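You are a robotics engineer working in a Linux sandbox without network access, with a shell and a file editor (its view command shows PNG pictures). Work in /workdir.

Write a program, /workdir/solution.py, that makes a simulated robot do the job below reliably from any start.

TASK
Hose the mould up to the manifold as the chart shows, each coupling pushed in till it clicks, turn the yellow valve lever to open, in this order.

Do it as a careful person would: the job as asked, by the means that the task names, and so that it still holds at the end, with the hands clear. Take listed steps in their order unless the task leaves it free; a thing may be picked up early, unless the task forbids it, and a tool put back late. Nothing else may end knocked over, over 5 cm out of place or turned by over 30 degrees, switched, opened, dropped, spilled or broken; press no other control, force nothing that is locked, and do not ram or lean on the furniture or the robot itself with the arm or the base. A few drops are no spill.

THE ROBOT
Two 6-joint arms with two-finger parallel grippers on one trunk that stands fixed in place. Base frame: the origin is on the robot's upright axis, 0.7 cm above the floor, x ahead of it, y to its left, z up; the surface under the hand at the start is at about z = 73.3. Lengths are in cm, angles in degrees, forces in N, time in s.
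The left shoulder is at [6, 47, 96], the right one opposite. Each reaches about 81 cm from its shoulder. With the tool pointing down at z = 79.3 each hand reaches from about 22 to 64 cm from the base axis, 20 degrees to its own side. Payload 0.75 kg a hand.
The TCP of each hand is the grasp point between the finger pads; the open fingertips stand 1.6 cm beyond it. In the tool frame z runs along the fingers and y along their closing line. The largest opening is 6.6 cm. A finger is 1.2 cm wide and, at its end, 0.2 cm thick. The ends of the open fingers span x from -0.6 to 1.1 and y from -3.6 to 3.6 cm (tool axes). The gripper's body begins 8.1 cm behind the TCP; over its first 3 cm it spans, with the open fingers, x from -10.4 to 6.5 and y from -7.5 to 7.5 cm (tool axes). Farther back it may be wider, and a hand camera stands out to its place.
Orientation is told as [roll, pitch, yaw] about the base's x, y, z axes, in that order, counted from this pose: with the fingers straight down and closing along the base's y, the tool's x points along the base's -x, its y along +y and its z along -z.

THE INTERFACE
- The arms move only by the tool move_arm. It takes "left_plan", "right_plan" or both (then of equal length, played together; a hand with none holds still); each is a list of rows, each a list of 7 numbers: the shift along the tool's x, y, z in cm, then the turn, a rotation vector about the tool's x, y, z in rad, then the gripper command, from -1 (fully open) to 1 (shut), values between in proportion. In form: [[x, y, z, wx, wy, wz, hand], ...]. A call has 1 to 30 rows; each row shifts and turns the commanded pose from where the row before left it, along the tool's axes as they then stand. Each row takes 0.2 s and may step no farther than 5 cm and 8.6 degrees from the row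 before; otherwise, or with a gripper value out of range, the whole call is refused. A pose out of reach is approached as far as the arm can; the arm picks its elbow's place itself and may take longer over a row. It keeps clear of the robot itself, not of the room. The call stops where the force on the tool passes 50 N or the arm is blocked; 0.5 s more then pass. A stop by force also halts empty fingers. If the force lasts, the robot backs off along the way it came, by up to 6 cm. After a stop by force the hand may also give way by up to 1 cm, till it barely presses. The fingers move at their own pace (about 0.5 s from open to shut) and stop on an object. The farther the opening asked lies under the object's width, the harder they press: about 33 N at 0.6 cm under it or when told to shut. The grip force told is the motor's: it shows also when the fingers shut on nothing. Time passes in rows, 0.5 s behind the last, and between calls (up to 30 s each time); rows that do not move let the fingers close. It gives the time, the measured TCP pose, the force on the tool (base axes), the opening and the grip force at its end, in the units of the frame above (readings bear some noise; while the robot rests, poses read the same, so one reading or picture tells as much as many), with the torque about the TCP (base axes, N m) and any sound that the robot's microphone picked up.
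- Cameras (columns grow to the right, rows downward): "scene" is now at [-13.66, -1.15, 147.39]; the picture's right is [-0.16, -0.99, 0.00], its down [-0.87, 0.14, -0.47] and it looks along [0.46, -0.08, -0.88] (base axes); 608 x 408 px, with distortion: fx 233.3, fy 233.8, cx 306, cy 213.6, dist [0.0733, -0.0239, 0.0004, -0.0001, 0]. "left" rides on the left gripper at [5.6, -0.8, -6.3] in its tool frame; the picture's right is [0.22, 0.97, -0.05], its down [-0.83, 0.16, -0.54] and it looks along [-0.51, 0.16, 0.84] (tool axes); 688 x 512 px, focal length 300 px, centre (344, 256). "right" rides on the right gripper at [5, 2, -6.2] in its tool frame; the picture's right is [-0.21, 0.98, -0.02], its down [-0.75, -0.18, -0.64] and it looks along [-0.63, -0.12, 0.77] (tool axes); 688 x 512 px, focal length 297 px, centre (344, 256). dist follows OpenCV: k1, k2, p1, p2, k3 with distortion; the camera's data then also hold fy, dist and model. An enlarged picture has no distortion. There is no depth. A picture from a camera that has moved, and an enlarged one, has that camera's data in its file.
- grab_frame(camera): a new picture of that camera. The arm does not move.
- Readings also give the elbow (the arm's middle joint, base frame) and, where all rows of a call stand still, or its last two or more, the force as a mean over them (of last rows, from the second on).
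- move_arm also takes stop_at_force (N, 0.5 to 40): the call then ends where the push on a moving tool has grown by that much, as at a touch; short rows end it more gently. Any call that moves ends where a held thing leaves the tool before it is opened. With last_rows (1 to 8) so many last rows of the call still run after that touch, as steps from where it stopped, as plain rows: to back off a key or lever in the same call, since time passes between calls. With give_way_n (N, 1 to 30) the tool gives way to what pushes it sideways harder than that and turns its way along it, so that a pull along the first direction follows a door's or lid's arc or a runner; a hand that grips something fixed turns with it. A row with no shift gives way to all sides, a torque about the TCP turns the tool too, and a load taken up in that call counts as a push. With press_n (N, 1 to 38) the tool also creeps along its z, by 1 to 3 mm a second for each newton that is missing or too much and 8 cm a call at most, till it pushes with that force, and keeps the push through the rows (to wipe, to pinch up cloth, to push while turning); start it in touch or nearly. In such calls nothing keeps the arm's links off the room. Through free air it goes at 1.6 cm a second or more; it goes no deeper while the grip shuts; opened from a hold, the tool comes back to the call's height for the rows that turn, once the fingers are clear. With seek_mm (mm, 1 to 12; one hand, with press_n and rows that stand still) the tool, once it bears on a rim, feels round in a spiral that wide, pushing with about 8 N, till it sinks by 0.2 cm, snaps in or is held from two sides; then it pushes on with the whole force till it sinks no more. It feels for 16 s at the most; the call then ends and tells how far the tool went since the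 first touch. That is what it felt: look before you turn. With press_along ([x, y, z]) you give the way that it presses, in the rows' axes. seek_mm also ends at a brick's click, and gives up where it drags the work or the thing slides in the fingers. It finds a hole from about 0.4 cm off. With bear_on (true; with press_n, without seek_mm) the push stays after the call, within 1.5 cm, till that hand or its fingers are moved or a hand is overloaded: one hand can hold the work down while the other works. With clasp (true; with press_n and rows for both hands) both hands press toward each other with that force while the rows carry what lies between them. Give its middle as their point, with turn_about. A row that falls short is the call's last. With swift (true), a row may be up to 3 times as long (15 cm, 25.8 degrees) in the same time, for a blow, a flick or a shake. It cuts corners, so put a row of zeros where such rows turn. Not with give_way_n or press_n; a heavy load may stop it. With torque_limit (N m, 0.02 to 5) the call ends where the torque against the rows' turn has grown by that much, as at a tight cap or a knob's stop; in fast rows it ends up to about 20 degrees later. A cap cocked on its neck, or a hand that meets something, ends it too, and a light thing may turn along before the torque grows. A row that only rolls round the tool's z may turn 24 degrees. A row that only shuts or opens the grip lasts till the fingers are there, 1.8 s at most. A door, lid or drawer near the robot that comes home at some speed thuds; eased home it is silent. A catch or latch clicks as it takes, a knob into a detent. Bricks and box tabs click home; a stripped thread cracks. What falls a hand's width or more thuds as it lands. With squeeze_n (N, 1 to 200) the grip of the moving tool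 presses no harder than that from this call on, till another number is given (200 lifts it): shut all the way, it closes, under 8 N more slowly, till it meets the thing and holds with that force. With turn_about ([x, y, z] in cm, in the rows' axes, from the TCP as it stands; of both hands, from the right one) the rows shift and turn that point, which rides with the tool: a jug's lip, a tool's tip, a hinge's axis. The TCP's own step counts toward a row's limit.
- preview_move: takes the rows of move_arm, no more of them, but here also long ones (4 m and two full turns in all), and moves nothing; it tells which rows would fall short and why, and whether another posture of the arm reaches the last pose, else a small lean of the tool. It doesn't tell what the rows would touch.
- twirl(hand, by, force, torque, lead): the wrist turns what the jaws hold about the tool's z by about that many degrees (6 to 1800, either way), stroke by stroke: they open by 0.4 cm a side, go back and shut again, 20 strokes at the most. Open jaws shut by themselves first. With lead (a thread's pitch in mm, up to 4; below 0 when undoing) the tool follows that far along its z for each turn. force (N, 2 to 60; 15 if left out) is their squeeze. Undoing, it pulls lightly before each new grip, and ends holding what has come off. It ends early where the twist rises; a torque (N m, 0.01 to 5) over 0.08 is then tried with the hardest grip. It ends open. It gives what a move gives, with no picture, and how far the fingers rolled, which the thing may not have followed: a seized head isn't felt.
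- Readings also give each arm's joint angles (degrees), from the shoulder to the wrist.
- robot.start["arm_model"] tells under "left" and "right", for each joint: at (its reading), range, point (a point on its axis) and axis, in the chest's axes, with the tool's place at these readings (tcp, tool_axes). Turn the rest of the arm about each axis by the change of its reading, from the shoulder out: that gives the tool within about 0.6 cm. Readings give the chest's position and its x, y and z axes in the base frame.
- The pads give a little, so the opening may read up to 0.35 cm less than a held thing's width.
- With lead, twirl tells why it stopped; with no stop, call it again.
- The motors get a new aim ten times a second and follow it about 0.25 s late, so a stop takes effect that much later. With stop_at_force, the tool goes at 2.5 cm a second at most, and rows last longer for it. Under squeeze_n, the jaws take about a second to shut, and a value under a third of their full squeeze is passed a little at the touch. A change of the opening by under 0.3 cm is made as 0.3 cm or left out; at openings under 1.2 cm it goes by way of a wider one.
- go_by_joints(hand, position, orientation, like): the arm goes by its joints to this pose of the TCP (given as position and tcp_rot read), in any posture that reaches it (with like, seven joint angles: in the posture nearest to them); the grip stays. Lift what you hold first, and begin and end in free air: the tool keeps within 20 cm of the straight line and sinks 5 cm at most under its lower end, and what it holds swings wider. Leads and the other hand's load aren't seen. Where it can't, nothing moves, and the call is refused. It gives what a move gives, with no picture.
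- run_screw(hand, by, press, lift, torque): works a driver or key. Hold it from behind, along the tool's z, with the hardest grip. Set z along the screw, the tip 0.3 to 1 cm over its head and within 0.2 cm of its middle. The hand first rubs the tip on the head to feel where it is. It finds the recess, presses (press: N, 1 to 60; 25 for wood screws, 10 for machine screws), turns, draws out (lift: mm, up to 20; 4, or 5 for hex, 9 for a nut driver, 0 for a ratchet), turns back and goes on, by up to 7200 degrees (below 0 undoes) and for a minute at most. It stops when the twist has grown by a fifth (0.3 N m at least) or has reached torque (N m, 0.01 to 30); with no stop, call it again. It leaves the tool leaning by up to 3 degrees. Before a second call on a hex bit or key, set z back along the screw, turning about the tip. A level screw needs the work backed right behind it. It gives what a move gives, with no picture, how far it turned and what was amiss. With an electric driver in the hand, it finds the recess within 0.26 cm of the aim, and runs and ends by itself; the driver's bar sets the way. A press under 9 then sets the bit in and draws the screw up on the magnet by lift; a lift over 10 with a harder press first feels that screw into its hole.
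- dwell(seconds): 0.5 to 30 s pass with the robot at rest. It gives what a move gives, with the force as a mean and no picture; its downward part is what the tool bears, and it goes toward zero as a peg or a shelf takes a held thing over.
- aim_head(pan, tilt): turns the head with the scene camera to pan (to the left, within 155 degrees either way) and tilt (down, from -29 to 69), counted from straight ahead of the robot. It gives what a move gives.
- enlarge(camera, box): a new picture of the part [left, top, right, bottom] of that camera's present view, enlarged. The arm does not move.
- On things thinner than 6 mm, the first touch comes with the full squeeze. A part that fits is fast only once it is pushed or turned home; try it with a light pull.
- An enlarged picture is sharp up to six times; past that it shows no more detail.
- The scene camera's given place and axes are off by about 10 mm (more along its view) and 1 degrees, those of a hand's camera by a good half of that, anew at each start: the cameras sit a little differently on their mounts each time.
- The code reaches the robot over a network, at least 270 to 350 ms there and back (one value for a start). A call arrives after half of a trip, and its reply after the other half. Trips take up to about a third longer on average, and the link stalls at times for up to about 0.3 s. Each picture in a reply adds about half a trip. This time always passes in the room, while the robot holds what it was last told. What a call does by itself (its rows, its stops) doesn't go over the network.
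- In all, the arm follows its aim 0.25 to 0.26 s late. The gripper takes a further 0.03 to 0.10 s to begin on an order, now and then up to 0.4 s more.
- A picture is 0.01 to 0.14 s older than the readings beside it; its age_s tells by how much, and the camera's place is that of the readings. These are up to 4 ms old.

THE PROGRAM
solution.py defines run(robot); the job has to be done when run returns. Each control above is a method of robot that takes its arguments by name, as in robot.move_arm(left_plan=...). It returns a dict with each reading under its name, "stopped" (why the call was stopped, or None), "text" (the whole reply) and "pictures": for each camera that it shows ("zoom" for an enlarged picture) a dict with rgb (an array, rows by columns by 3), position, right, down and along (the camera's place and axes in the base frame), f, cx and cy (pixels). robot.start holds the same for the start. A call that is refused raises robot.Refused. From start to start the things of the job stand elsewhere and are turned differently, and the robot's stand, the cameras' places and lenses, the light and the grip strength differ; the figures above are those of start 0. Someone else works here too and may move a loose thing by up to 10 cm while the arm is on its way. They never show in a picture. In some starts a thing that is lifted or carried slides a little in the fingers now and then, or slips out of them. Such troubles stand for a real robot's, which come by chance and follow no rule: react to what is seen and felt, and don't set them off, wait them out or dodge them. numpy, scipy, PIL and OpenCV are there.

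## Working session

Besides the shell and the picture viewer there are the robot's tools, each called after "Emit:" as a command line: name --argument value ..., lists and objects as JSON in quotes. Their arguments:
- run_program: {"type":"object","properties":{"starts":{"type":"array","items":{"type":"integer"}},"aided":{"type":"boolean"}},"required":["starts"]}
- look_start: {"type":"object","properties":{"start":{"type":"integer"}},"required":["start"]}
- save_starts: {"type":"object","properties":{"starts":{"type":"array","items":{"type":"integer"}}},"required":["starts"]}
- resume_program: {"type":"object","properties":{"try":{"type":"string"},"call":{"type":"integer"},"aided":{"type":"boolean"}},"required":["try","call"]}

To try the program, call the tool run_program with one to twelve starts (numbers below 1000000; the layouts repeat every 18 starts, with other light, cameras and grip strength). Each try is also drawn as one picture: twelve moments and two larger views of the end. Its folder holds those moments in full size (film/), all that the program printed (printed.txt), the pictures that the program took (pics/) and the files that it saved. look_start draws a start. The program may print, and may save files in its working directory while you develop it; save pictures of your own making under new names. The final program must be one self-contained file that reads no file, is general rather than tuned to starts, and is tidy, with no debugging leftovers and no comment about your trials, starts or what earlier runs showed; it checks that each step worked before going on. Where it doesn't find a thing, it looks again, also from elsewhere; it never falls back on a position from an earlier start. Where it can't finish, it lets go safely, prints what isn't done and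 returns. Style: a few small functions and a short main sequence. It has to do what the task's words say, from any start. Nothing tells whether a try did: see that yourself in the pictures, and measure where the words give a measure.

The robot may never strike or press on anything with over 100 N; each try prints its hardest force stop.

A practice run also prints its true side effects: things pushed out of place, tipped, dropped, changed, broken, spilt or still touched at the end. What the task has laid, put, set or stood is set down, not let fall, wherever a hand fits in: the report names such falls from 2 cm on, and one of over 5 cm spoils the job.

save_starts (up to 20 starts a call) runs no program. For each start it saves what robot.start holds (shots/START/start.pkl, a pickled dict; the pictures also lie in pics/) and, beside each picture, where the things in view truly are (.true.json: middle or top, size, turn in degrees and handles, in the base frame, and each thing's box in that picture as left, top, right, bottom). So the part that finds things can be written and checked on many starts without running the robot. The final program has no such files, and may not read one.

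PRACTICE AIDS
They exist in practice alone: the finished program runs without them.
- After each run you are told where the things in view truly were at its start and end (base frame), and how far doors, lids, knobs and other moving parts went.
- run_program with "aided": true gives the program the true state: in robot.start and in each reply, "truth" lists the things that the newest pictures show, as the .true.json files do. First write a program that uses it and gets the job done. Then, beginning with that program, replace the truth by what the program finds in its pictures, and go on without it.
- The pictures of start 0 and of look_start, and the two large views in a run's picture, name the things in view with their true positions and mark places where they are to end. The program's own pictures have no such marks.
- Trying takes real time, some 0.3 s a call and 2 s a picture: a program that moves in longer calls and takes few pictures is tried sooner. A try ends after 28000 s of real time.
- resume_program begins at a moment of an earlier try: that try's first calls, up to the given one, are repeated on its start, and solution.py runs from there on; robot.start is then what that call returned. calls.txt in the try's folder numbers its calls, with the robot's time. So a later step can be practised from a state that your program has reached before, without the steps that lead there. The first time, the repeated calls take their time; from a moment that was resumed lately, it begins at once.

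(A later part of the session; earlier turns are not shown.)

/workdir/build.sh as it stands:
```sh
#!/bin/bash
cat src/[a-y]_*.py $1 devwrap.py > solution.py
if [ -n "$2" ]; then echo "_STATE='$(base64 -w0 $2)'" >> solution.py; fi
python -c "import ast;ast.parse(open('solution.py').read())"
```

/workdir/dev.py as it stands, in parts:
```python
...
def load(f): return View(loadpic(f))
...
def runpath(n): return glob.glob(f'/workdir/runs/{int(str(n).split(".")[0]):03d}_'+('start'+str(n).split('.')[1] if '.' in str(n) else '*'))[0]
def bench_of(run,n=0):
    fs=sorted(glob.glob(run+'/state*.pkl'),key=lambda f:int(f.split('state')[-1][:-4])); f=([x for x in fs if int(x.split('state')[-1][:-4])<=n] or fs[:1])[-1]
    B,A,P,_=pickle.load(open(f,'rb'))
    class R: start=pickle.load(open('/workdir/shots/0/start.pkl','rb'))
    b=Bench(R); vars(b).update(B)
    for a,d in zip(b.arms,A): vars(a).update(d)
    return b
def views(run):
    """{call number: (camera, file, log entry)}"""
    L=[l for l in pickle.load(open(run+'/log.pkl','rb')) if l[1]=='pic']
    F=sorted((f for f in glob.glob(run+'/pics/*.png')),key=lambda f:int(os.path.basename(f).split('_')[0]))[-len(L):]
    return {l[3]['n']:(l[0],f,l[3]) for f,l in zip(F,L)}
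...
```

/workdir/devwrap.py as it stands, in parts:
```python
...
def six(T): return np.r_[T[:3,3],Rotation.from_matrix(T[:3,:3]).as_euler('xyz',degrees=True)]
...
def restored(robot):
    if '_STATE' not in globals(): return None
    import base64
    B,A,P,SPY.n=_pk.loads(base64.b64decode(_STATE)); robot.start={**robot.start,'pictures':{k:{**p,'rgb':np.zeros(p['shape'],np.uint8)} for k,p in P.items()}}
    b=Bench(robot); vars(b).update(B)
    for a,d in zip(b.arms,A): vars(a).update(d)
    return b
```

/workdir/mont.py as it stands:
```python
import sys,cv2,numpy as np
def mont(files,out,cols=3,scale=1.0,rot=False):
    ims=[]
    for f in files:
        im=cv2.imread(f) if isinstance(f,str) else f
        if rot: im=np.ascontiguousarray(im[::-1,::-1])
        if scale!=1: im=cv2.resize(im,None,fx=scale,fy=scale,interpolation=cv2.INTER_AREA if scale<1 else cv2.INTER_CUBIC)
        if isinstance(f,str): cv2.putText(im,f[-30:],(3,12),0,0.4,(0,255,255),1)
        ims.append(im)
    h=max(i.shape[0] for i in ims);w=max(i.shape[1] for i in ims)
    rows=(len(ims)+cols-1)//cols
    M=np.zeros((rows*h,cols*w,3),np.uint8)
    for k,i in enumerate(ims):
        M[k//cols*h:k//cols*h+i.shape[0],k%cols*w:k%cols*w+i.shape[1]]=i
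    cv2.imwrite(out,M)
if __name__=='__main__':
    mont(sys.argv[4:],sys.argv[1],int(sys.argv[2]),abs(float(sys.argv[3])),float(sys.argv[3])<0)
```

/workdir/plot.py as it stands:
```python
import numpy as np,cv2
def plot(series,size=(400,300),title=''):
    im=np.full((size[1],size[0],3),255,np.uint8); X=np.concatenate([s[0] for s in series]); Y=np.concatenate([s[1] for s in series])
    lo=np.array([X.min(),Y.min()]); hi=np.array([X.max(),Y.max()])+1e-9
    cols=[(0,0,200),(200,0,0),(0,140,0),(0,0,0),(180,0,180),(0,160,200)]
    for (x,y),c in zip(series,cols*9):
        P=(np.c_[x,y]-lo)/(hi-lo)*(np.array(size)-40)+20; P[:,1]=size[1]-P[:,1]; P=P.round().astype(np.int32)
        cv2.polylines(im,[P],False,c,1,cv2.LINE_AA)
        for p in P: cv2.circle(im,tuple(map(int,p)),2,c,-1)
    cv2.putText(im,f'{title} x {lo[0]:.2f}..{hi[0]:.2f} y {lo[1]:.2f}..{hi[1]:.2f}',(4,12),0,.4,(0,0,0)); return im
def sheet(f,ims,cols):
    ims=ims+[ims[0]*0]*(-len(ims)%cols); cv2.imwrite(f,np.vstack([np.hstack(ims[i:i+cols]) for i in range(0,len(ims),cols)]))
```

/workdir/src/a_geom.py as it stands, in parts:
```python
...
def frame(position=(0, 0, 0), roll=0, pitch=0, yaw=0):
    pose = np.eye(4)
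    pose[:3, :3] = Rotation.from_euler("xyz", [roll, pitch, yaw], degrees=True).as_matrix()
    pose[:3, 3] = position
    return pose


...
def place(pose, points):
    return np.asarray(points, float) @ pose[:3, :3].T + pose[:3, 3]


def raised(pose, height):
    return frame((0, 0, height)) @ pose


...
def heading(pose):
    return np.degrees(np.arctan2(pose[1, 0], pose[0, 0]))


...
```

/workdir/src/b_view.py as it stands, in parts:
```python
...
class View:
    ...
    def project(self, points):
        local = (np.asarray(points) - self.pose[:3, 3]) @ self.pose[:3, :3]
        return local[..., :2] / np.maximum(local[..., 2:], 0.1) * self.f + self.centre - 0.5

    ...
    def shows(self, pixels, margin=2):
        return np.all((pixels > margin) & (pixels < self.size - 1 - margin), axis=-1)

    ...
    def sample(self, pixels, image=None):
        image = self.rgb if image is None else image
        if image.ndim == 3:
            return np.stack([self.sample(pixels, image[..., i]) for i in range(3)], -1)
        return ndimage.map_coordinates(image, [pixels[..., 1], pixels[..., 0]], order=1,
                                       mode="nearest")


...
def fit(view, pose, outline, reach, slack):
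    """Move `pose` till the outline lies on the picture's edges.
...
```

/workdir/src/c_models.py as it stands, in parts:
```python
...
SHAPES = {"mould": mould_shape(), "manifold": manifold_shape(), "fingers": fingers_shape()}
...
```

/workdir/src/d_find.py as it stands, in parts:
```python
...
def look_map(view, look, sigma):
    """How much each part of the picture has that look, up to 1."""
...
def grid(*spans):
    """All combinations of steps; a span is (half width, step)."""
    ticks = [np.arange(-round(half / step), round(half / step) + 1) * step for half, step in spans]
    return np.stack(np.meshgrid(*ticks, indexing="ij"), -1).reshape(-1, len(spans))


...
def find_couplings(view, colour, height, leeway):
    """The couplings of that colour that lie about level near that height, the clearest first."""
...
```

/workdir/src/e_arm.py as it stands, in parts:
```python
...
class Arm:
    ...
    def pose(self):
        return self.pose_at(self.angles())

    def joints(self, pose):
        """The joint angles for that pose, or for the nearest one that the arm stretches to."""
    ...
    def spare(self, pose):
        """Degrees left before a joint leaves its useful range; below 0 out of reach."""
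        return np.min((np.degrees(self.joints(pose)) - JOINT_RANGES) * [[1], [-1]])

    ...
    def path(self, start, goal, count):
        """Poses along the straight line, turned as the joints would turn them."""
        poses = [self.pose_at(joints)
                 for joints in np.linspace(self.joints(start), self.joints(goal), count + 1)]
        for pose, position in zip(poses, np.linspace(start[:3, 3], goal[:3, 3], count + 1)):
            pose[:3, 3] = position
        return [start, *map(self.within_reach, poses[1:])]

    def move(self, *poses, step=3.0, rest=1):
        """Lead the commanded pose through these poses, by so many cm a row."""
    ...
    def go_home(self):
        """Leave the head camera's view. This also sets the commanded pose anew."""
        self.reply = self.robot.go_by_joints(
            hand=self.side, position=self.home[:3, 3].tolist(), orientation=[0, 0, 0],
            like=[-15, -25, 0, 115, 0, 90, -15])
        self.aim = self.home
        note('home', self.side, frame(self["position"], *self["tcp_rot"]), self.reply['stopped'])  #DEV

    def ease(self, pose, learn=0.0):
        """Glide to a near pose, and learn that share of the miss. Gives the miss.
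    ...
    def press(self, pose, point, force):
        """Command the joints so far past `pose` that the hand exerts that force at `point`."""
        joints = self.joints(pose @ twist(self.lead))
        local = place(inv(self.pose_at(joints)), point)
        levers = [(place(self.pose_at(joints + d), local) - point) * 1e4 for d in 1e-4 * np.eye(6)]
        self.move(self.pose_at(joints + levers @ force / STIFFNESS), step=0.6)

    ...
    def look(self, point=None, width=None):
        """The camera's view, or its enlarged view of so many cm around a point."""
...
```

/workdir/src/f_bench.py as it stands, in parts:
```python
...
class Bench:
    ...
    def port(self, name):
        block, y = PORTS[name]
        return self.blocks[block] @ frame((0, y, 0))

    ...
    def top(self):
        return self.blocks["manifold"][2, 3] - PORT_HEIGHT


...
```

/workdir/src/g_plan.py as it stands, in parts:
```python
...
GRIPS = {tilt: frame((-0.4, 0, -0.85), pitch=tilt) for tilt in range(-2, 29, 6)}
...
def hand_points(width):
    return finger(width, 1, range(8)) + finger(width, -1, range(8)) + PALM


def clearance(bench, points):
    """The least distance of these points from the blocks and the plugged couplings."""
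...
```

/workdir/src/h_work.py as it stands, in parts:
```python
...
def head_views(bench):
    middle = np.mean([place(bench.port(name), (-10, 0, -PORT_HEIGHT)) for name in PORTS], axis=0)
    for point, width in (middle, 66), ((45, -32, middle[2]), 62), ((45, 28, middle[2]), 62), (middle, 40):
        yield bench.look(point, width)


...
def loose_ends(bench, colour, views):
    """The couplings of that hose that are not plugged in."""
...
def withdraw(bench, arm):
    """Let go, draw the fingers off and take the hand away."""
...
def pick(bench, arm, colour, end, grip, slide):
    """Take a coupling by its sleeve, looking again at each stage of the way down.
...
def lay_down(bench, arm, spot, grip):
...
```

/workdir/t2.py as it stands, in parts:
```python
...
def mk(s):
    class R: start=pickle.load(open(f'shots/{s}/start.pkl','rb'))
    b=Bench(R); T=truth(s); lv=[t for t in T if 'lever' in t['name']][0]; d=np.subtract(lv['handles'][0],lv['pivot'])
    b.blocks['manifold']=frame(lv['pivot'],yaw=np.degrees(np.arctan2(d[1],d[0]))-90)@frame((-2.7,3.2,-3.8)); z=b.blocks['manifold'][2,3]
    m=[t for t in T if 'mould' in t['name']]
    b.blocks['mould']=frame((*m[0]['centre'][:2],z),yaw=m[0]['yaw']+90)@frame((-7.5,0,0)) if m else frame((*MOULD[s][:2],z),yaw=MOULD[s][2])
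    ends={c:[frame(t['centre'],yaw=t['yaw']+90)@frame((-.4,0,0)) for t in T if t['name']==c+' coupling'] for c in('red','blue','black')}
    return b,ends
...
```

View /workdir/tmp/m.png

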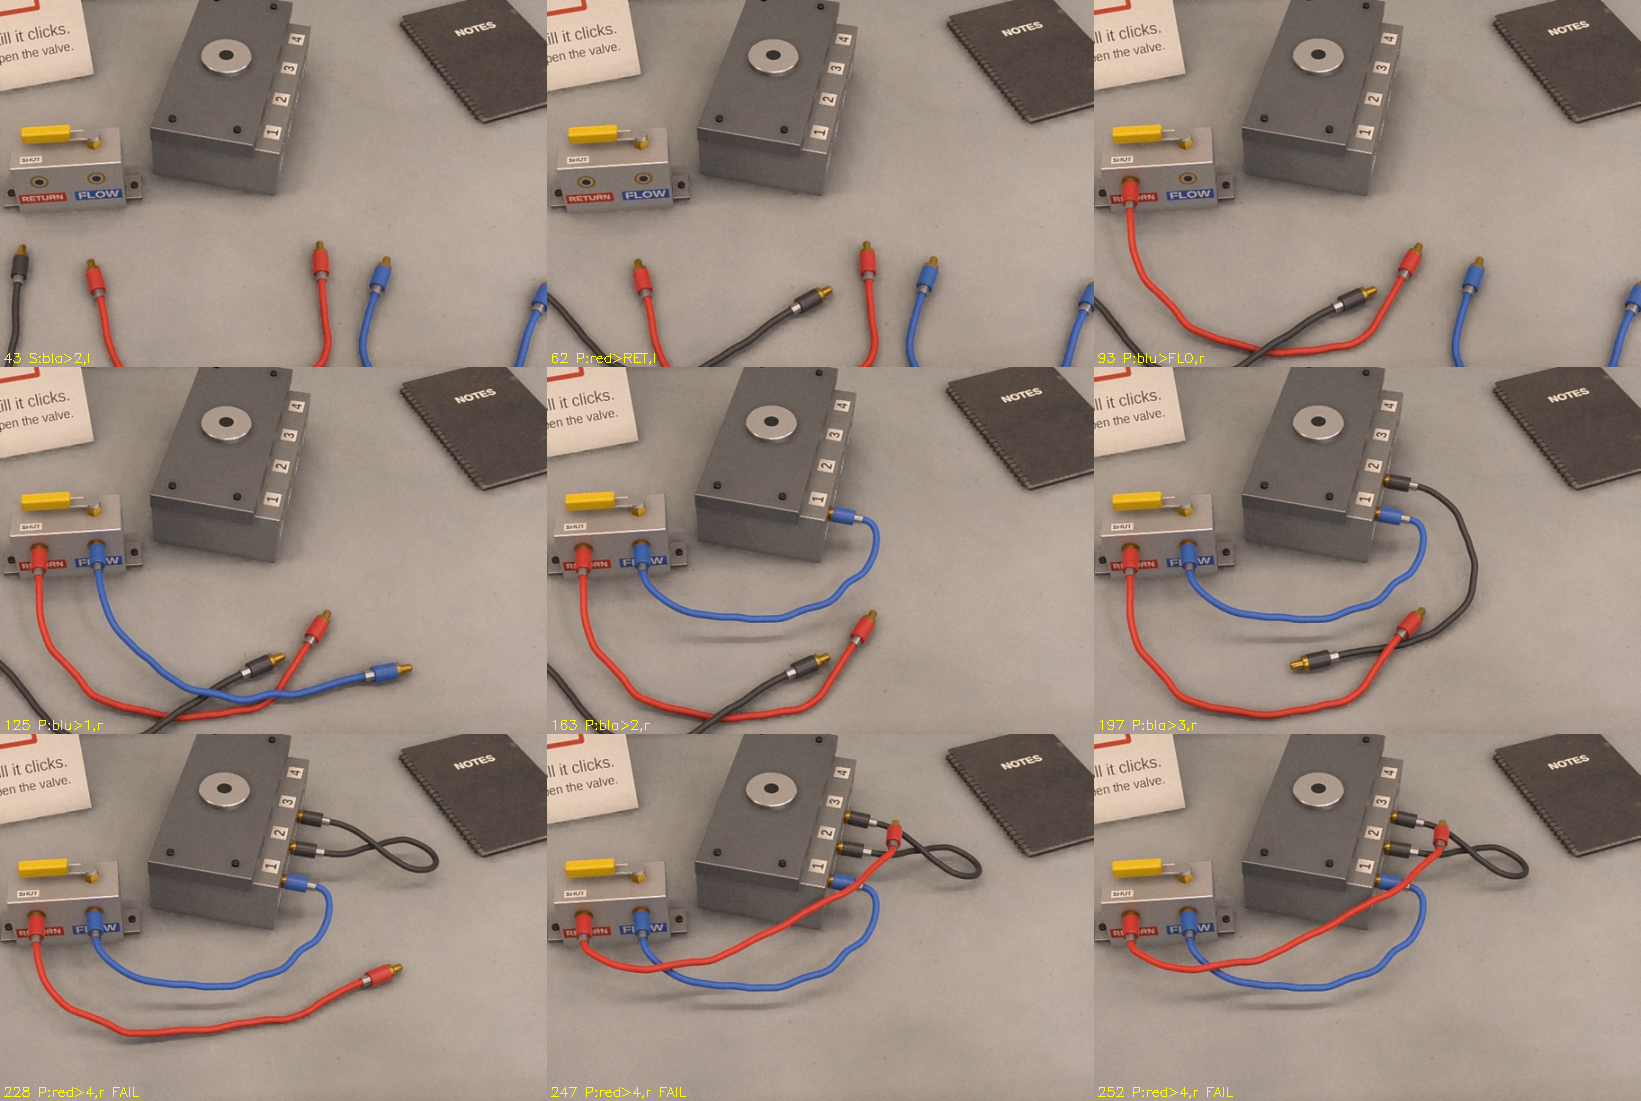

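```bash
cd /workdir && cat > t8.py <<'E'
from t2 import *
from scipy.sparse.csgraph import dijkstra
from scipy.sparse import coo_matrix
from scipy.spatial import ConvexHull
def hose_len(v,top,colour,ends):
    G=grid((22,.25),(50,.25),(0,1))+(38,0,top+.45); m=v.sample(v.project(G),look_map(v,colour,.6))>.5
    m&=v.shows(v.project(G)); P=G[m]; T=KDTree(P); pr=T.query_pairs(1.6,output_type='ndarray')
    D=coo_matrix((norm(P[pr[:,0]]-P[pr[:,1]],axis=1),pr.T),shape=(len(P),)*2)
    a,b=[T.query(place(e,(-2.2,0,0)))[1] for e in ends]
    d,pre=dijkstra(D,False,a,True); path=[b]
    if not np.isfinite(d[b]): return np.nan
    while path[-1]!=a: path.append(pre[path[-1]])
    Q=np.array([P[T.query_ball_point(P[i],1.0)].mean(0) for i in path]); Q[0]=place(ends[1],(-2.2,0,0)); Q[-1]=place(ends[0],(-2.2,0,0))
    return norm(np.diff(Q[:,:2],axis=0),axis=1).sum()
for r in ['16.0','16.2','16.4','16.6','16.11','15.13','15.3']:
    run=runpath(r); V=views(run); b=bench_of(run)
    n=[k for k in V if V[k][0]=='scene'][1]; v=load(V[n][1]); v.pose=b.head@b.head_fix
    out=[]
    for c in('red','blue'):
        E=find_couplings(v,c,b.top()+.9,1)
        out.append(round(hose_len(v,b.top(),c,E[:2]),1) if len(E)>=2 else None)
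    print(r,out)
for s in range(18):
    b,E=mk(s); A=place(b.port('RETURN'),(-3.93,0,0)); B=place(b.port('4'),(-3.93,0,0)); Cn=place(b.blocks['mould'],(-.5,12,0))
    h=heading(b.blocks['mould'])
    print(s,round(h),round(heading(b.blocks['manifold'])),'straight',round(norm(A-B),1),'corner',round(norm(A-Cn)+norm(B-Cn),1),'blue',round(norm(place(b.port('FLOW'),(-3.93,0,0))-place(b.port('1'),(-3.93,0,0))),1), b.blocks['manifold'][:2,3], b.blocks['mould'][:2,3])
E
python t8.py
```

```text
16.0 [np.float64(42.0), np.float64(36.2)]
16.2 [nan, nan]
16.4 [np.float64(42.3), np.float64(35.6)]
16.6 [np.float64(42.5), nan]
16.11 [np.float64(42.3), np.float64(36.3)]
15.13 [nan, nan]
15.3 [nan, nan]
0 24 5 straight 39.5 corner 39.6 blue 16.9 [51.52  8.64] [ 56.15 -17.85]
1 0 2 straight 35.8 corner 36.3 blue 12.6 [52.68  9.3 ] [ 52. -15.]
2 -9 -4 straight 35.1 corner 37.4 blue 12.5 [50.24 -0.91] [ 51.59 -24.83]
3 11 -6 straight 37.8 corner 37.8 blue 14.9 [48.77 14.48] [ 49.64 -10.63]
4 8 4 straight 39.5 corner 39.6 blue 16.7 [50.07  1.79] [ 49. -26.]
5 35 0 straight 38.0 corner 38.1 blue 15.7 [43.8  5.5] [ 56.16 -15.7 ]
6 72 0 straight 40.8 corner 47.5 blue 24.9 [49.1  8.8] [ 57. -18.]
7 39 2 straight 39.6 corner 39.6 blue 17.4 [49.08 -1.4 ] [ 62. -24.]
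8 -55 6 straight 22.8 corner 44.5 blue 15.3 [49.96 11.58] [55.5  -6.86]
9 10 -6 straight 37.3 corner 37.9 blue 14.4 [52.27 -0.12] [ 57.11 -24.4 ]
10 50 2 straight 42.8 corner 44.1 blue 22.0 [48.58  4.1 ] [ 59.38 -22.95]
11 43 1 straight 42.4 corner 44.8 blue 22.7 [51.54 10.75] [ 54.01 -18.61]
12 -25 -6 straight 32.5 corner 37.4 blue 11.1 [51.18  2.28] [ 50.1  -20.33]
13 27 -1 straight 38.4 corner 39.9 blue 18.0 [47.56 -1.25] [ 45.12 -27.1 ]
14 -13 -2 straight 32.9 corner 36.2 blue 10.6 [46.62  6.9 ] [ 47.69 -15.31]
15 58 -5 straight 44.1 corner 48.2 blue 26.0 [49.91 13.84] [ 56.93 -16.06]
16 -15 4 straight 31.4 corner 37.0 blue 10.5 [47.37  3.19] [ 51.06 -18.16]
17 -28 -6 straight 26.8 corner 39.5 blue 12.9 [47.67  7.88] [54.68 -9.58]
```

View /workdir/runs/016_start6/film.png

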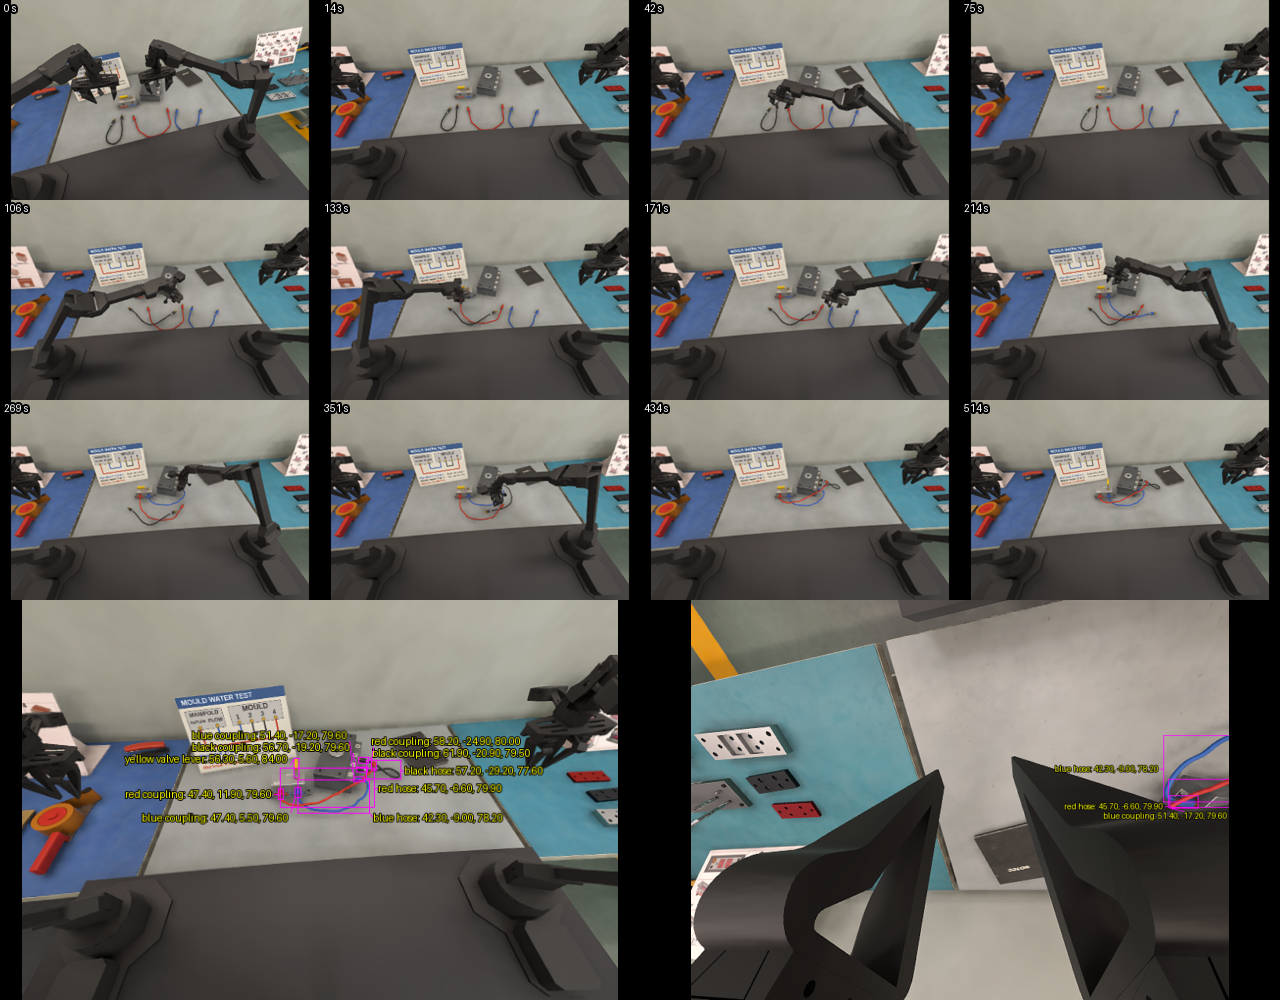

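```bash
cd /workdir && cat > m3.py <<'E'

def run(robot):
    bench=restored(robot); arm=bench.arms[1]; M=bench.blocks['mould']
    def tr():
        bench.look(M[:3,3],60); print([(t['centre'],t['yaw']) for t in SPY.truth if 'mould' in t['name']])
    tr()
    at=lambda x,z: M@frame((x,10.3,z),pitch=-50)
    print(arm.spare(at(-1,-2)))
    arm.jaws=0; arm.move(at(-6,15),at(-5,-1.5)); arm.lead=np.zeros(6); arm.ease(at(-2.5,-1.5),learn=1); arm.ease(at(-1,-1.5))
    for f in range(10,90,7):
        x=(inv(M)@arm.pose())[0,3]
        try: arm.press(at(x,-1.5),at(x,-1.5)[:3,3],f*M[:3,0])
        except Stopped: print(arm.reply['stopped']); break
        finally: print(f,six(inv(M)@arm.pose()),M[:3,:3].T@arm['wrist_force'])
        if x>2: break
    arm.move(at(-6,-1),at(-6,15)); arm.go_home(); tr()
E
./build.sh m3.py runs/016_start11/state46.pkl
```

```text
(no output)
```

Emit:
resume_program --try "016_start11" --call 46 --aided true

```text
start 11: the program ran to its end; ended at 105 s after 13 calls; force stops 1, the hardest at 50 N; side effects: none; picture: runs/017_start11/film.png
truly, at the start (base frame, cm): black hose middle [30.3, 22.7, 73.9]; black coupling middle [39.9, 18.4, 74.2], turned -143.0 degrees; black coupling middle [35.8, 12.9, 74.2], turned -126.0 degrees; red hose middle [29.0, 0.3, 73.8]; red coupling middle [40.1, 3.8, 74.2], turned -132.0 degrees; red coupling middle [39.3, -9.5, 74.2], turned -86.0 degrees; blue hose middle [30.1, -21.9, 73.9]; blue coupling middle [40.3, -22.3, 74.2], turned -141.0 degrees; blue coupling middle [36.8, -34.4, 74.2], turned -130.0 degrees; yellow valve lever middle [54.2, 12.1, 83.3], turned to 0.0 degrees (shut 0.0, open 90.0); steel mould middle [59.5, -13.5, 78.6], turned -47.0 degrees
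truly, at the end (base frame, cm): black hose middle [30.3, 22.7, 73.9]; black coupling middle [39.9, 18.4, 74.2], turned -143.0 degrees; black coupling middle [35.8, 12.9, 74.2], turned -126.0 degrees; red hose middle [29.0, 0.3, 73.8]; red coupling middle [40.1, 3.8, 74.2], turned -132.0 degrees; red coupling middle [39.3, -9.5, 74.2], turned -86.0 degrees; blue hose middle [30.1, -21.9, 73.9]; blue coupling middle [40.3, -22.3, 74.2], turned -141.0 degrees; blue coupling middle [36.8, -34.4, 74.2], turned -130.0 degrees; yellow valve lever middle [54.2, 12.1, 83.3], turned to 0.0 degrees (shut 0.0, open 90.0)
truly, parts that move: yellow valve lever turns from 0 (shut) to 90 (open) degrees: 0 at the start, 0 to 0 on the way, 0 at the end
[]
-89.95585064358147
10 [ -1.17  10.27  -1.83   0.28 -49.29  -0.04] [-14.47   0.86   3.  ]
17 [ -1.17  10.34  -1.83   0.19 -49.28   0.46] [-21.64   1.51   3.1 ]
24 [ -1.14  10.21  -1.81   0.18 -49.39  -0.04] [-29.69  -0.85   5.5 ]
31 [ -1.15  10.17  -1.81   0.18 -49.39  -0.13] [-37.05  -0.7    3.7 ]
38 [ -1.13  10.36  -1.81   0.59 -49.38   0.06] [-43.28   1.11   2.8 ]
stopped in row 3 (right hand): the force on the tool passed its limit at 50 N (the readings are from after the stop); the commanded pose is now the measured one
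45 [ -1.17  10.26  -1.88   0.19 -49.28   0.26] [-0.58  0.4   1.2 ]
[]
```

```bash
cd /workdir && python - <<'E'
from dev import *
for run in sorted(glob.glob('runs/*')):
    if not os.path.exists(run+'/log.pkl'): continue
    try: L=pickle.load(open(run+'/log.pkl','rb'))
    except Exception as e: continue
    S=[]
    for l in L:
        try:
            for t in l[3].get('truth') or []:
                if 'mould' in t['name']:
                    k=(tuple(t['centre']),t['yaw'])
                    if not S or S[-1]!=k: S.append(k)
        except Exception: pass
    print(run,S)
names=Counter()
for f in glob.glob('shots/*/pics/*.true.json'):
    for t in json.load(open(f))['things']: names[t['name']]+=1
print(names)
E
cat runs/017_start11/calls.txt | tail -8 | cut -c1-250
```

```text
runs/004_start0 [((63.0, -14.8, 78.6), -66.0)]
runs/006_start3 [((57.0, -9.2, 78.5), -79.0)]
runs/006_start4 [((56.8, -22.1, 79.3), -77.0)]
runs/006_start7 [((64.6, -20.8, 78.8), -52.0)]
runs/007_start3 [((57.0, -9.2, 78.5), -79.0)]
runs/008_start3 [((57.0, -9.2, 78.5), -79.0)]
runs/009_start3 [((57.0, -9.2, 78.5), -79.0)]
runs/010_start3 []
runs/011_start3 []
runs/012_start3 []
runs/013_start3 [((57.0, -9.2, 78.5), -79.0)]
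runs/014_start3 [((57.0, -9.2, 78.5), -79.0)]
runs/015_start0 [((63.0, -14.8, 78.6), -66.0)]
runs/015_start13 [((51.8, -23.7, 79.1), -63.0)]
runs/015_start2 [((59.0, -26.0, 79.8), -99.0)]
runs/015_start3 [((57.0, -9.2, 78.5), -79.0)]
runs/016_start0 [((63.0, -14.8, 78.6), -66.0)]
runs/016_start11 [((59.5, -13.5, 78.6), -47.0)]
runs/016_start13 [((51.8, -23.7, 79.1), -63.0)]
runs/016_start2 [((59.0, -26.0, 79.8), -99.0)]
runs/016_start4 [((56.8, -22.1, 79.3), -77.0)]
runs/016_start6 [((62.2, -11.6, 79.3), -19.0)]
runs/017_start11 [((59.5, -13.5, 78.6), -47.0)]
Counter({'black coupling': 120, 'red coupling': 120, 'blue coupling': 120, 'black hose': 60, 'red hose': 60, 'blue hose': 60, 'yellow valve lever': 60, 'steel mould': 45})
52 93.1 s move_arm
53 94.6 s move_arm
54 96.0 s move_arm
55 97.4 s move_arm
56 99.0 s move_arm
57 102.0 s move_arm
58 104.8 s go_by_joints
59 105.1 s enlarge
```

```bash
cd /workdir && rm -f tmp/m.png && python - <<'E'
from dev import *
from plot import sheet
ims=[]
for r in ['16.0','16.4','16.2','15.3']:
    V=views(runpath(r)); n=max(V); ims.append(cv2.resize(cv2.imread(V[n][1]),(760,510)))
sheet('tmp/m.png',ims,2)
E
```

```text
(no output)
```

View /workdir/tmp/m.png

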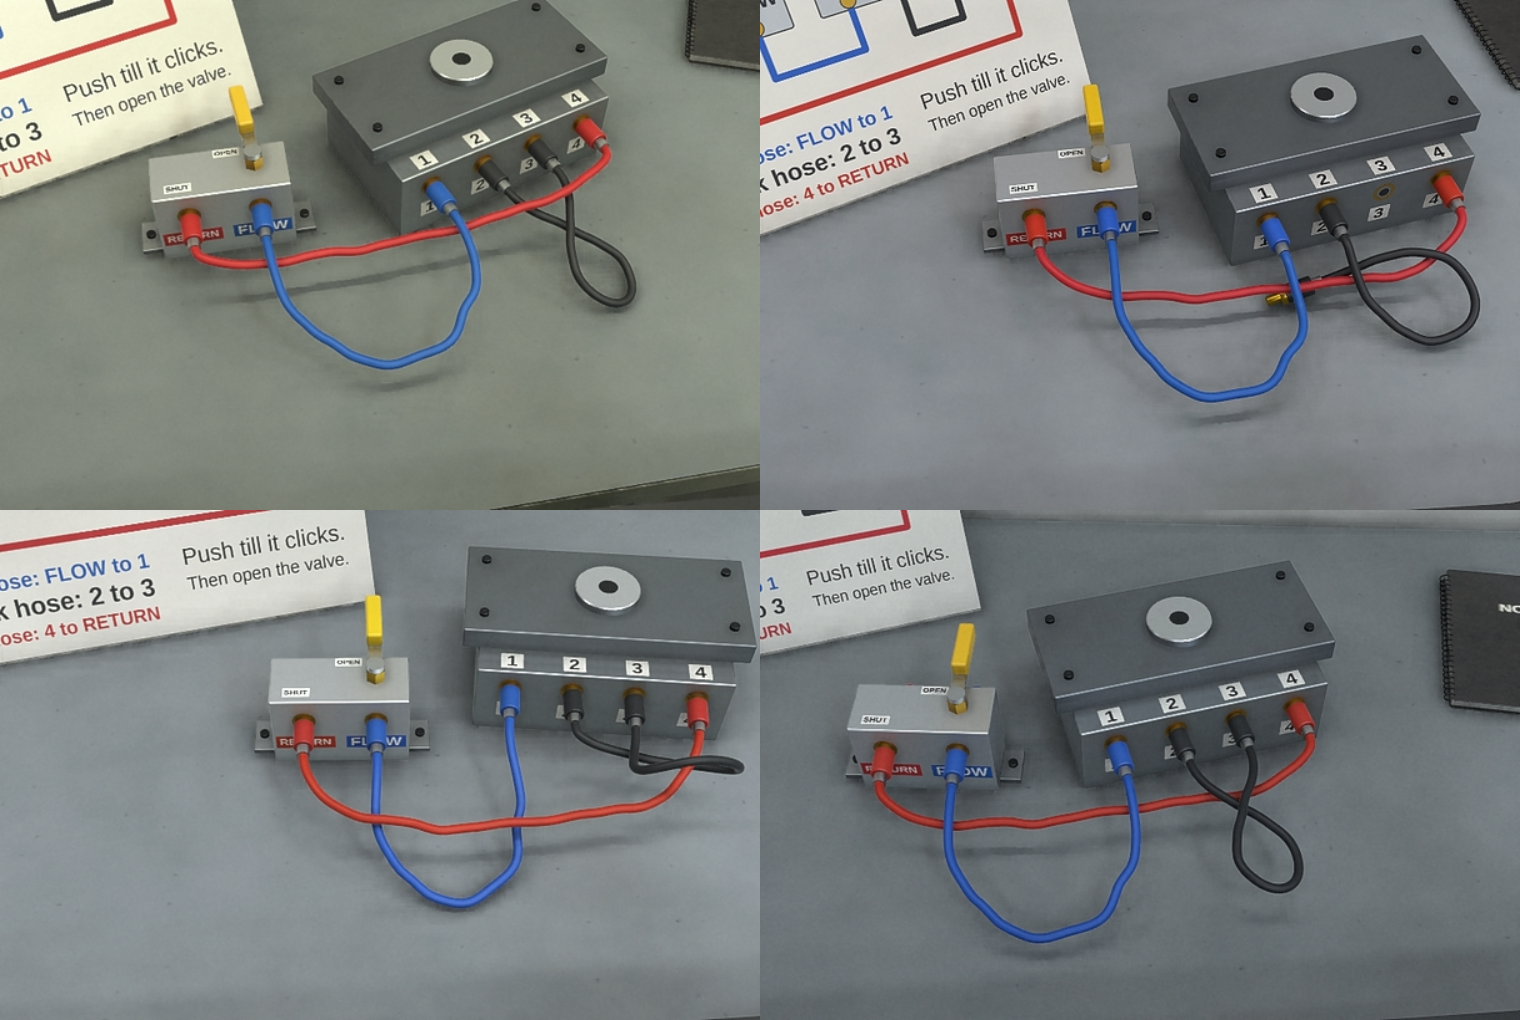

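```bash
cd /workdir && sed -i 's/^MOULD=.*/MOULD={1:(52,-15,0)}\nfor _s,(_x,_y,_a) in {4:(56.8,-22.1,13),6:(62.2,-11.6,71),7:(64.6,-20.8,38)}.items(): MOULD[_s]=(*(frame((_x,_y,0),yaw=_a)@frame((-7.5,0,0)))[:2,3],_a)/' t2.py && cat > m3.py <<'E'

def run(robot):
    bench=restored(robot); arm=bench.arms[1]; M=bench.blocks['mould']
    def tr():
        v=bench.look(M[:3,3],40); p,h=fit(v,M,SHAPES['mould'].outline,1.2,(2,2,.02,.1,.1,6)); print('seen',six(inv(M)@p),h.mean())
    tr()
    at=lambda x,z: M@frame((x,10.3,z),pitch=-25)
    print(arm.spare(at(-1,-2)),np.degrees(arm.joints(at(-1,-2))))
    arm.jaws=0; arm.move(at(-6,15),at(-5,-.5)); arm.lead=np.zeros(6); arm.ease(at(-2.5,-.5),learn=1); arm.ease(at(-.5,-.5))
    for f in (50,60,68,76):
        x=(inv(M)@arm.pose())[0,3]; T=at(x,-.5)
        try:
            arm.press(T,T[:3,3],32*M[:3,0]); print(' pre',six(inv(M)@arm.pose()),M[:3,:3].T@arm['wrist_force'])
            mv=arm.move; arm.move=lambda p,step: mv(p,step=4,rest=2)
            try: arm.press(T,T[:3,3],f*M[:3,0])
            finally: del arm.move
        except Stopped: print(arm.reply['stopped'][:90])
        print(f,six(inv(M)@arm.pose()),M[:3,:3].T@arm['wrist_force'])
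        arm.ease(at(x+.3,-.5))
        if x>1: break
    arm.move(at(-8,0),at(-14,15)); arm.look(); print([(t['centre'],t['yaw']) for t in SPY.truth if 'mould' in t['name']]); arm.go_home(); tr()
E
./build.sh m3.py runs/016_start11/state46.pkl
```

```text
(no output)
```

Emit:
resume_program --try "016_start11" --call 46 --aided true

```text
start 11: the program ran to its end; ended at 120 s after 20 calls; force stops 3, the hardest at 54 N; side effects: none; picture: runs/018_start11/film.png
truly, at the start (base frame, cm): black hose middle [30.3, 22.7, 73.9]; black coupling middle [39.9, 18.4, 74.2], turned -143.0 degrees; black coupling middle [35.8, 12.9, 74.2], turned -126.0 degrees; red hose middle [29.0, 0.3, 73.8]; red coupling middle [40.1, 3.8, 74.2], turned -132.0 degrees; red coupling middle [39.3, -9.5, 74.2], turned -86.0 degrees; blue hose middle [30.1, -21.9, 73.9]; blue coupling middle [40.3, -22.3, 74.2], turned -141.0 degrees; blue coupling middle [36.8, -34.4, 74.2], turned -130.0 degrees; yellow valve lever middle [54.2, 12.1, 83.3], turned to 0.0 degrees (shut 0.0, open 90.0); steel mould middle [59.5, -13.5, 78.6], turned -47.0 degrees
truly, at the end (base frame, cm): black hose middle [30.3, 22.7, 73.9]; black coupling middle [39.9, 18.4, 74.2], turned -143.0 degrees; black coupling middle [35.8, 12.9, 74.2], turned -126.0 degrees; red hose middle [29.0, 0.3, 73.8]; red coupling middle [40.1, 3.8, 74.2], turned -132.0 degrees; red coupling middle [39.3, -9.5, 74.2], turned -86.0 degrees; blue hose middle [30.1, -21.9, 73.9]; blue coupling middle [40.3, -22.3, 74.2], turned -141.0 degrees; blue coupling middle [36.8, -34.4, 74.2], turned -130.0 degrees; yellow valve lever middle [54.2, 12.1, 83.3], turned to 0.0 degrees (shut 0.0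, open 90.0)
truly, parts that move: yellow valve lever turns from 0 (shut) to 90 (open) degrees: 0 at the start, 0 to 0 on the way, 0 at the end
seen [ 0.03 -0.05 -0.    0.03 -0.03  0.16] 0.9493243243243243
10.775101642990784 [40.84 49.15 85.1   2.36 20.78 -4.01]
 pre [ -0.75  10.4   -0.99   0.1  -24.09   0.14] [-31.11  -0.62   4.3 ]
stopped in row 3 (right hand): the force on the tool passed its limit at 50 N (the reading
50 [ -0.79  10.44  -1.02   0.11 -23.98   0.44] [ 2.2  -0.13 -0.6 ]
 pre [ -0.71  10.35  -0.95  -0.11 -24.19   0.14] [-22.39  -1.06  -4.7 ]
60 [ -0.7   10.34  -0.93  -0.1  -24.28   0.25] [-49.44  -0.68  -3.1 ]
 pre [ -0.72  10.32  -0.93  -0.01 -24.09  -0.16] [-32.67  -0.68  -3.7 ]
stopped in row 4 (right hand): the force on the tool passed its limit at 54 N (the reading
68 [ -0.77  10.35  -1.    -0.2  -23.88   0.33] [ 2.45  0.73 -0.4 ]
 pre [ -0.73  10.34  -0.94  -0.11 -24.09   0.04] [-27.25  -1.6   -3.4 ]
stopped in row 4 (right hand): the force on the tool passed its limit at 50 N (the reading
76 [ -0.78  10.31  -1.01  -0.2  -23.88   0.23] [ 2.11  0.22 -1.8 ]
[([59.5, -13.5, 78.6], -47.0)]
seen [ 0.04 -0.05 -0.    0.02 -0.03  0.15] 0.9527027027027027
```

```bash
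cd /workdir && cat > m3.py <<'E'

def run(robot):
    bench=restored(robot); arm=bench.arms[1]; R=bench.port('RETURN'); A=place(R,(-3.93,0,0))
    end=loose_ends(bench,'red',head_views(bench))[0]; grip=GRIPS[4]
    pick(bench,arm,'red',end,grip,0)
    at=lambda d: frame(A,yaw=-105)@frame((d+2.2,0,0))@inv(grip)
    arm.move(raised(arm.pose(),4),at(37)); arm.lead=np.zeros(6); arm.ease(at(39),learn=1); arm.ease(at(41))
    for f in (3,6,10,15,20,25,30):
        d=norm(place(arm.pose()@grip,(-2.2,0,0))-A); T=at(d)
        try: arm.press(T,T[:3,3],f*frame(yaw=-105)[:3,0])
        except Stopped: print(arm.reply['stopped'][:90]); break
        bench.look((42,-10,78),60)
        C=[frame(t['centre'],yaw=t['yaw']+90) for t in SPY.truth if t['name']=='red coupling']
        print(f,round(norm(place(arm.pose()@grip,(-2.2,0,0))-A),2),arm['wrist_force'],arm['opening'],[six(c)[[0,1,2,5]] for c in C],len(C)==2 and round(norm(place(C[0],(-2.6,0,0))-place(C[1],(-2.6,0,0))),2))
    arm.move(at(37)); lay_down(bench,arm,end,grip); withdraw(bench,arm)
E
./build.sh m3.py runs/016_start6/state225.pkl
```

```text
(no output)
```

Emit:
resume_program --try "016_start6" --call 225 --aided true

```text
start 6: the program ran to its end; ended at 449 s after 34 calls; force stops 0; side effects: none; picture: runs/019_start6/film.png
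truly, at the start (base frame, cm): black hose middle [29.9, 19.3, 74.6]; black coupling middle [39.0, 20.2, 74.9], turned -119.0 degrees; black coupling middle [40.9, 14.5, 74.9], turned -94.0 degrees; red hose middle [27.2, -6.4, 74.5]; red coupling middle [38.3, 6.3, 74.9], turned -79.0 degrees; red coupling middle [38.6, -18.5, 74.9], turned -97.0 degrees; blue hose middle [24.8, -28.5, 74.5]; blue coupling middle [36.1, -24.7, 74.9], turned -118.0 degrees; blue coupling middle [32.2, -41.5, 74.9], turned -128.0 degrees; yellow valve lever middle [51.8, 10.0, 84.0], turned to 0.0 degrees (shut 0.0, open 90.0)
truly, at the end (base frame, cm): black hose middle [57.3, -29.4, 78.2]; black coupling middle [61.9, -20.9, 79.7], turned -21.0 degrees; black coupling middle [56.7, -19.2, 79.6], turned -18.0 degrees; red hose middle [37.3, -4.3, 75.9]; red coupling middle [47.4, 11.9, 79.6], turned -88.0 degrees; red coupling middle [41.8, -25.8, 74.9], turned -153.0 degrees; blue hose middle [42.2, -9.0, 78.4]; blue coupling middle [47.5, 5.5, 79.6], turned -88.0 degrees; blue coupling middle [51.4, -17.2, 79.6], turned -19.0 degrees; yellow valve lever middle [51.8, 10.0, 84.0], turned to 0.0 degrees (shut 0.0, open 90.0)
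truly, parts that move: yellow valve lever turns from 0 (shut) to 90 (open) degrees: 0 at the start, 0 to 0 on the way, 0 at the end
3 41.1 [6.9, 6.2, -5.9] 1.67 [array([47.4, 11.9, 79.6,  1. ]), array([  33.4,  -30.2,   80. , -105. ])] 40.97
6 41.45 [8.9, 8.4, -6.0] 1.67 [array([47.4, 11.9, 79.6,  2. ]), array([  33.4,  -30.6,   80. , -105. ])] 41.32
10 42.11 [7.9, 8.8, -6.2] 1.67 [array([47.4, 11.9, 79.6,  2. ]), array([  33.3,  -31.2,   80. , -106. ])] 41.92
15 42.63 [7.1, 14.5, -3.9] 1.67 [array([47.4, 11.9, 79.6,  3. ]), array([  33.1,  -31.7,   80.1, -105. ])] 42.42
20 42.98 [11.2, 21.2, -4.8] 1.67 [array([47.4, 11.9, 79.6,  3. ]), array([  33. ,  -32. ,   80.1, -105. ])] 42.73
25 43.23 [11.5, 24.8, -5.2] 1.67 [array([47.4, 11.9, 79.6,  3. ]), array([  32.9,  -32.2,   80.1, -105. ])] 42.95
30 43.53 [13.2, 29.2, -2.5] 1.67 [array([47.4, 11.9, 79.6,  3. ]), array([  32.8,  -32.5,   80.2, -105. ])] 43.27
```

```bash
cd /workdir && cat > m3.py <<'E'

def run(robot):
    bench=restored(robot); L,R=bench.arms; M=bench.blocks['mould']
    def tr():
        v=bench.look(M[:3,3],40); p,h=fit(v,M,SHAPES['mould'].outline,1.2,(2,2,.02,.1,.1,6)); print('seen',six(inv(M)@p),h.mean())
    tr()
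    at={R:lambda x,z: M@frame((x,10.3,z-.5),pitch=-25), L:lambda x,z: M@frame((13,13,3.6),yaw=-90)@frame((x,0,z),pitch=-50)}
    way={R:M[:3,:3]@(.92,.38,0),L:M[:3,:3]@(.4,-.92,0)}
    for a in(R,L):
        print(a.spare(at[a](-1,0)),clearance(bench,place(at[a](-4,0),hand_points(0))))
        a.jaws=0; a.move(at[a](-5,15),at[a](-4,2)); a.lead=np.zeros(6); a.ease(at[a](-2.5,0),learn=1); a.ease(at[a](-.8,0))
    F={R:15,L:15}; T={a:a.pose() for a in(R,L)}
    for i in range(9):
        for a in(R,L):
            try: a.press(T[a],T[a][:3,3],F[a]*way[a])
            except Stopped: print(a.reply['stopped'][:90]); F[a]-=25
            f=norm(a['wrist_force']); 
            if i%2==0: print(a.side,round(F[a]),six(inv(M)@a.pose())[:3],M[:3,:3].T@a['wrist_force'])
            F[a]+=np.clip(.5*(47-f),-5,9)
    for a in(R,L): a.move(at[a](-3,0),at[a](-5,15),step=1); a.go_home()
    tr()
E
./build.sh m3.py runs/016_start11/state46.pkl
```

```text
(no output)
```

Emit:
resume_program --try "016_start11" --call 46 --aided true

```text
start 11: the program ran to its end; ended at 151 s after 31 calls; force stops 0; side effects: none; picture: runs/020_start11/film.png
truly, at the start (base frame, cm): black hose middle [30.3, 22.7, 73.9]; black coupling middle [39.9, 18.4, 74.2], turned -143.0 degrees; black coupling middle [35.8, 12.9, 74.2], turned -126.0 degrees; red hose middle [29.0, 0.3, 73.8]; red coupling middle [40.1, 3.8, 74.2], turned -132.0 degrees; red coupling middle [39.3, -9.5, 74.2], turned -86.0 degrees; blue hose middle [30.1, -21.9, 73.9]; blue coupling middle [40.3, -22.3, 74.2], turned -141.0 degrees; blue coupling middle [36.8, -34.4, 74.2], turned -130.0 degrees; yellow valve lever middle [54.2, 12.1, 83.3], turned to 0.0 degrees (shut 0.0, open 90.0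); steel mould middle [59.5, -13.5, 78.6], turned -47.0 degrees
truly, at the end (base frame, cm): black hose middle [30.3, 22.7, 73.9]; black coupling middle [39.9, 18.4, 74.2], turned -143.0 degrees; black coupling middle [35.8, 12.9, 74.2], turned -126.0 degrees; red hose middle [29.0, 0.3, 73.8]; red coupling middle [40.1, 3.8, 74.2], turned -132.0 degrees; red coupling middle [39.3, -9.5, 74.2], turned -86.0 degrees; blue hose middle [30.1, -21.9, 73.9]; blue coupling middle [40.3, -22.3, 74.2], turned -141.0 degrees; blue coupling middle [36.8, -34.4, 74.2], turned -130.0 degrees; yellow valve lever middle [54.2, 12.1, 83.3], turned to 0.0 degrees (shut 0.0, open 90.0)
truly, parts that move: yellow valve lever turns from 0 (shut) to 90 (open) degrees: 0 at the start, 0 to 0 on the way, 0 at the end
seen [ 0.03 -0.05 -0.    0.03 -0.03  0.16] 0.9493243243243243
12.690359803323432 3.344892888470447
-2.1017423798842936 0.5397655283941595
right 15 [-0.67 11.72 -0.74] [-20.    -2.46   6.3 ]
left 15 [13.55 14.01  2.29] [-9.7  31.76  7.9 ]
right 33 [-0.62 11.72 -0.74] [-32.52 -10.08   4.1 ]
left 28 [13.59 13.99  2.25] [-15.39  34.3    3.6 ]
right 41 [-0.27 12.09 -0.44] [-37.53 -12.4    6.1 ]
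left 39 [14.03 13.88  2.23] [-17.68  34.92  -1.  ]
right 47 [-0.15 12.3  -0.32] [-43.86 -13.35   4.3 ]
stopped in row 4 (left hand): the arm was blocked (hand on something outside); the command
left 24 [15.05 13.91  2.36] [-1.2   7.38  6.  ]
right 57 [-0.17 12.39 -0.31] [-8.65 -3.3   2.  ]
left 40 [15.04 13.87  2.3 ] [-15.39  25.17  -8.9 ]
seen [ 0.16  0.06 -0.    0.02 -0.03 -0.8 ] 0.9695945945945946
```

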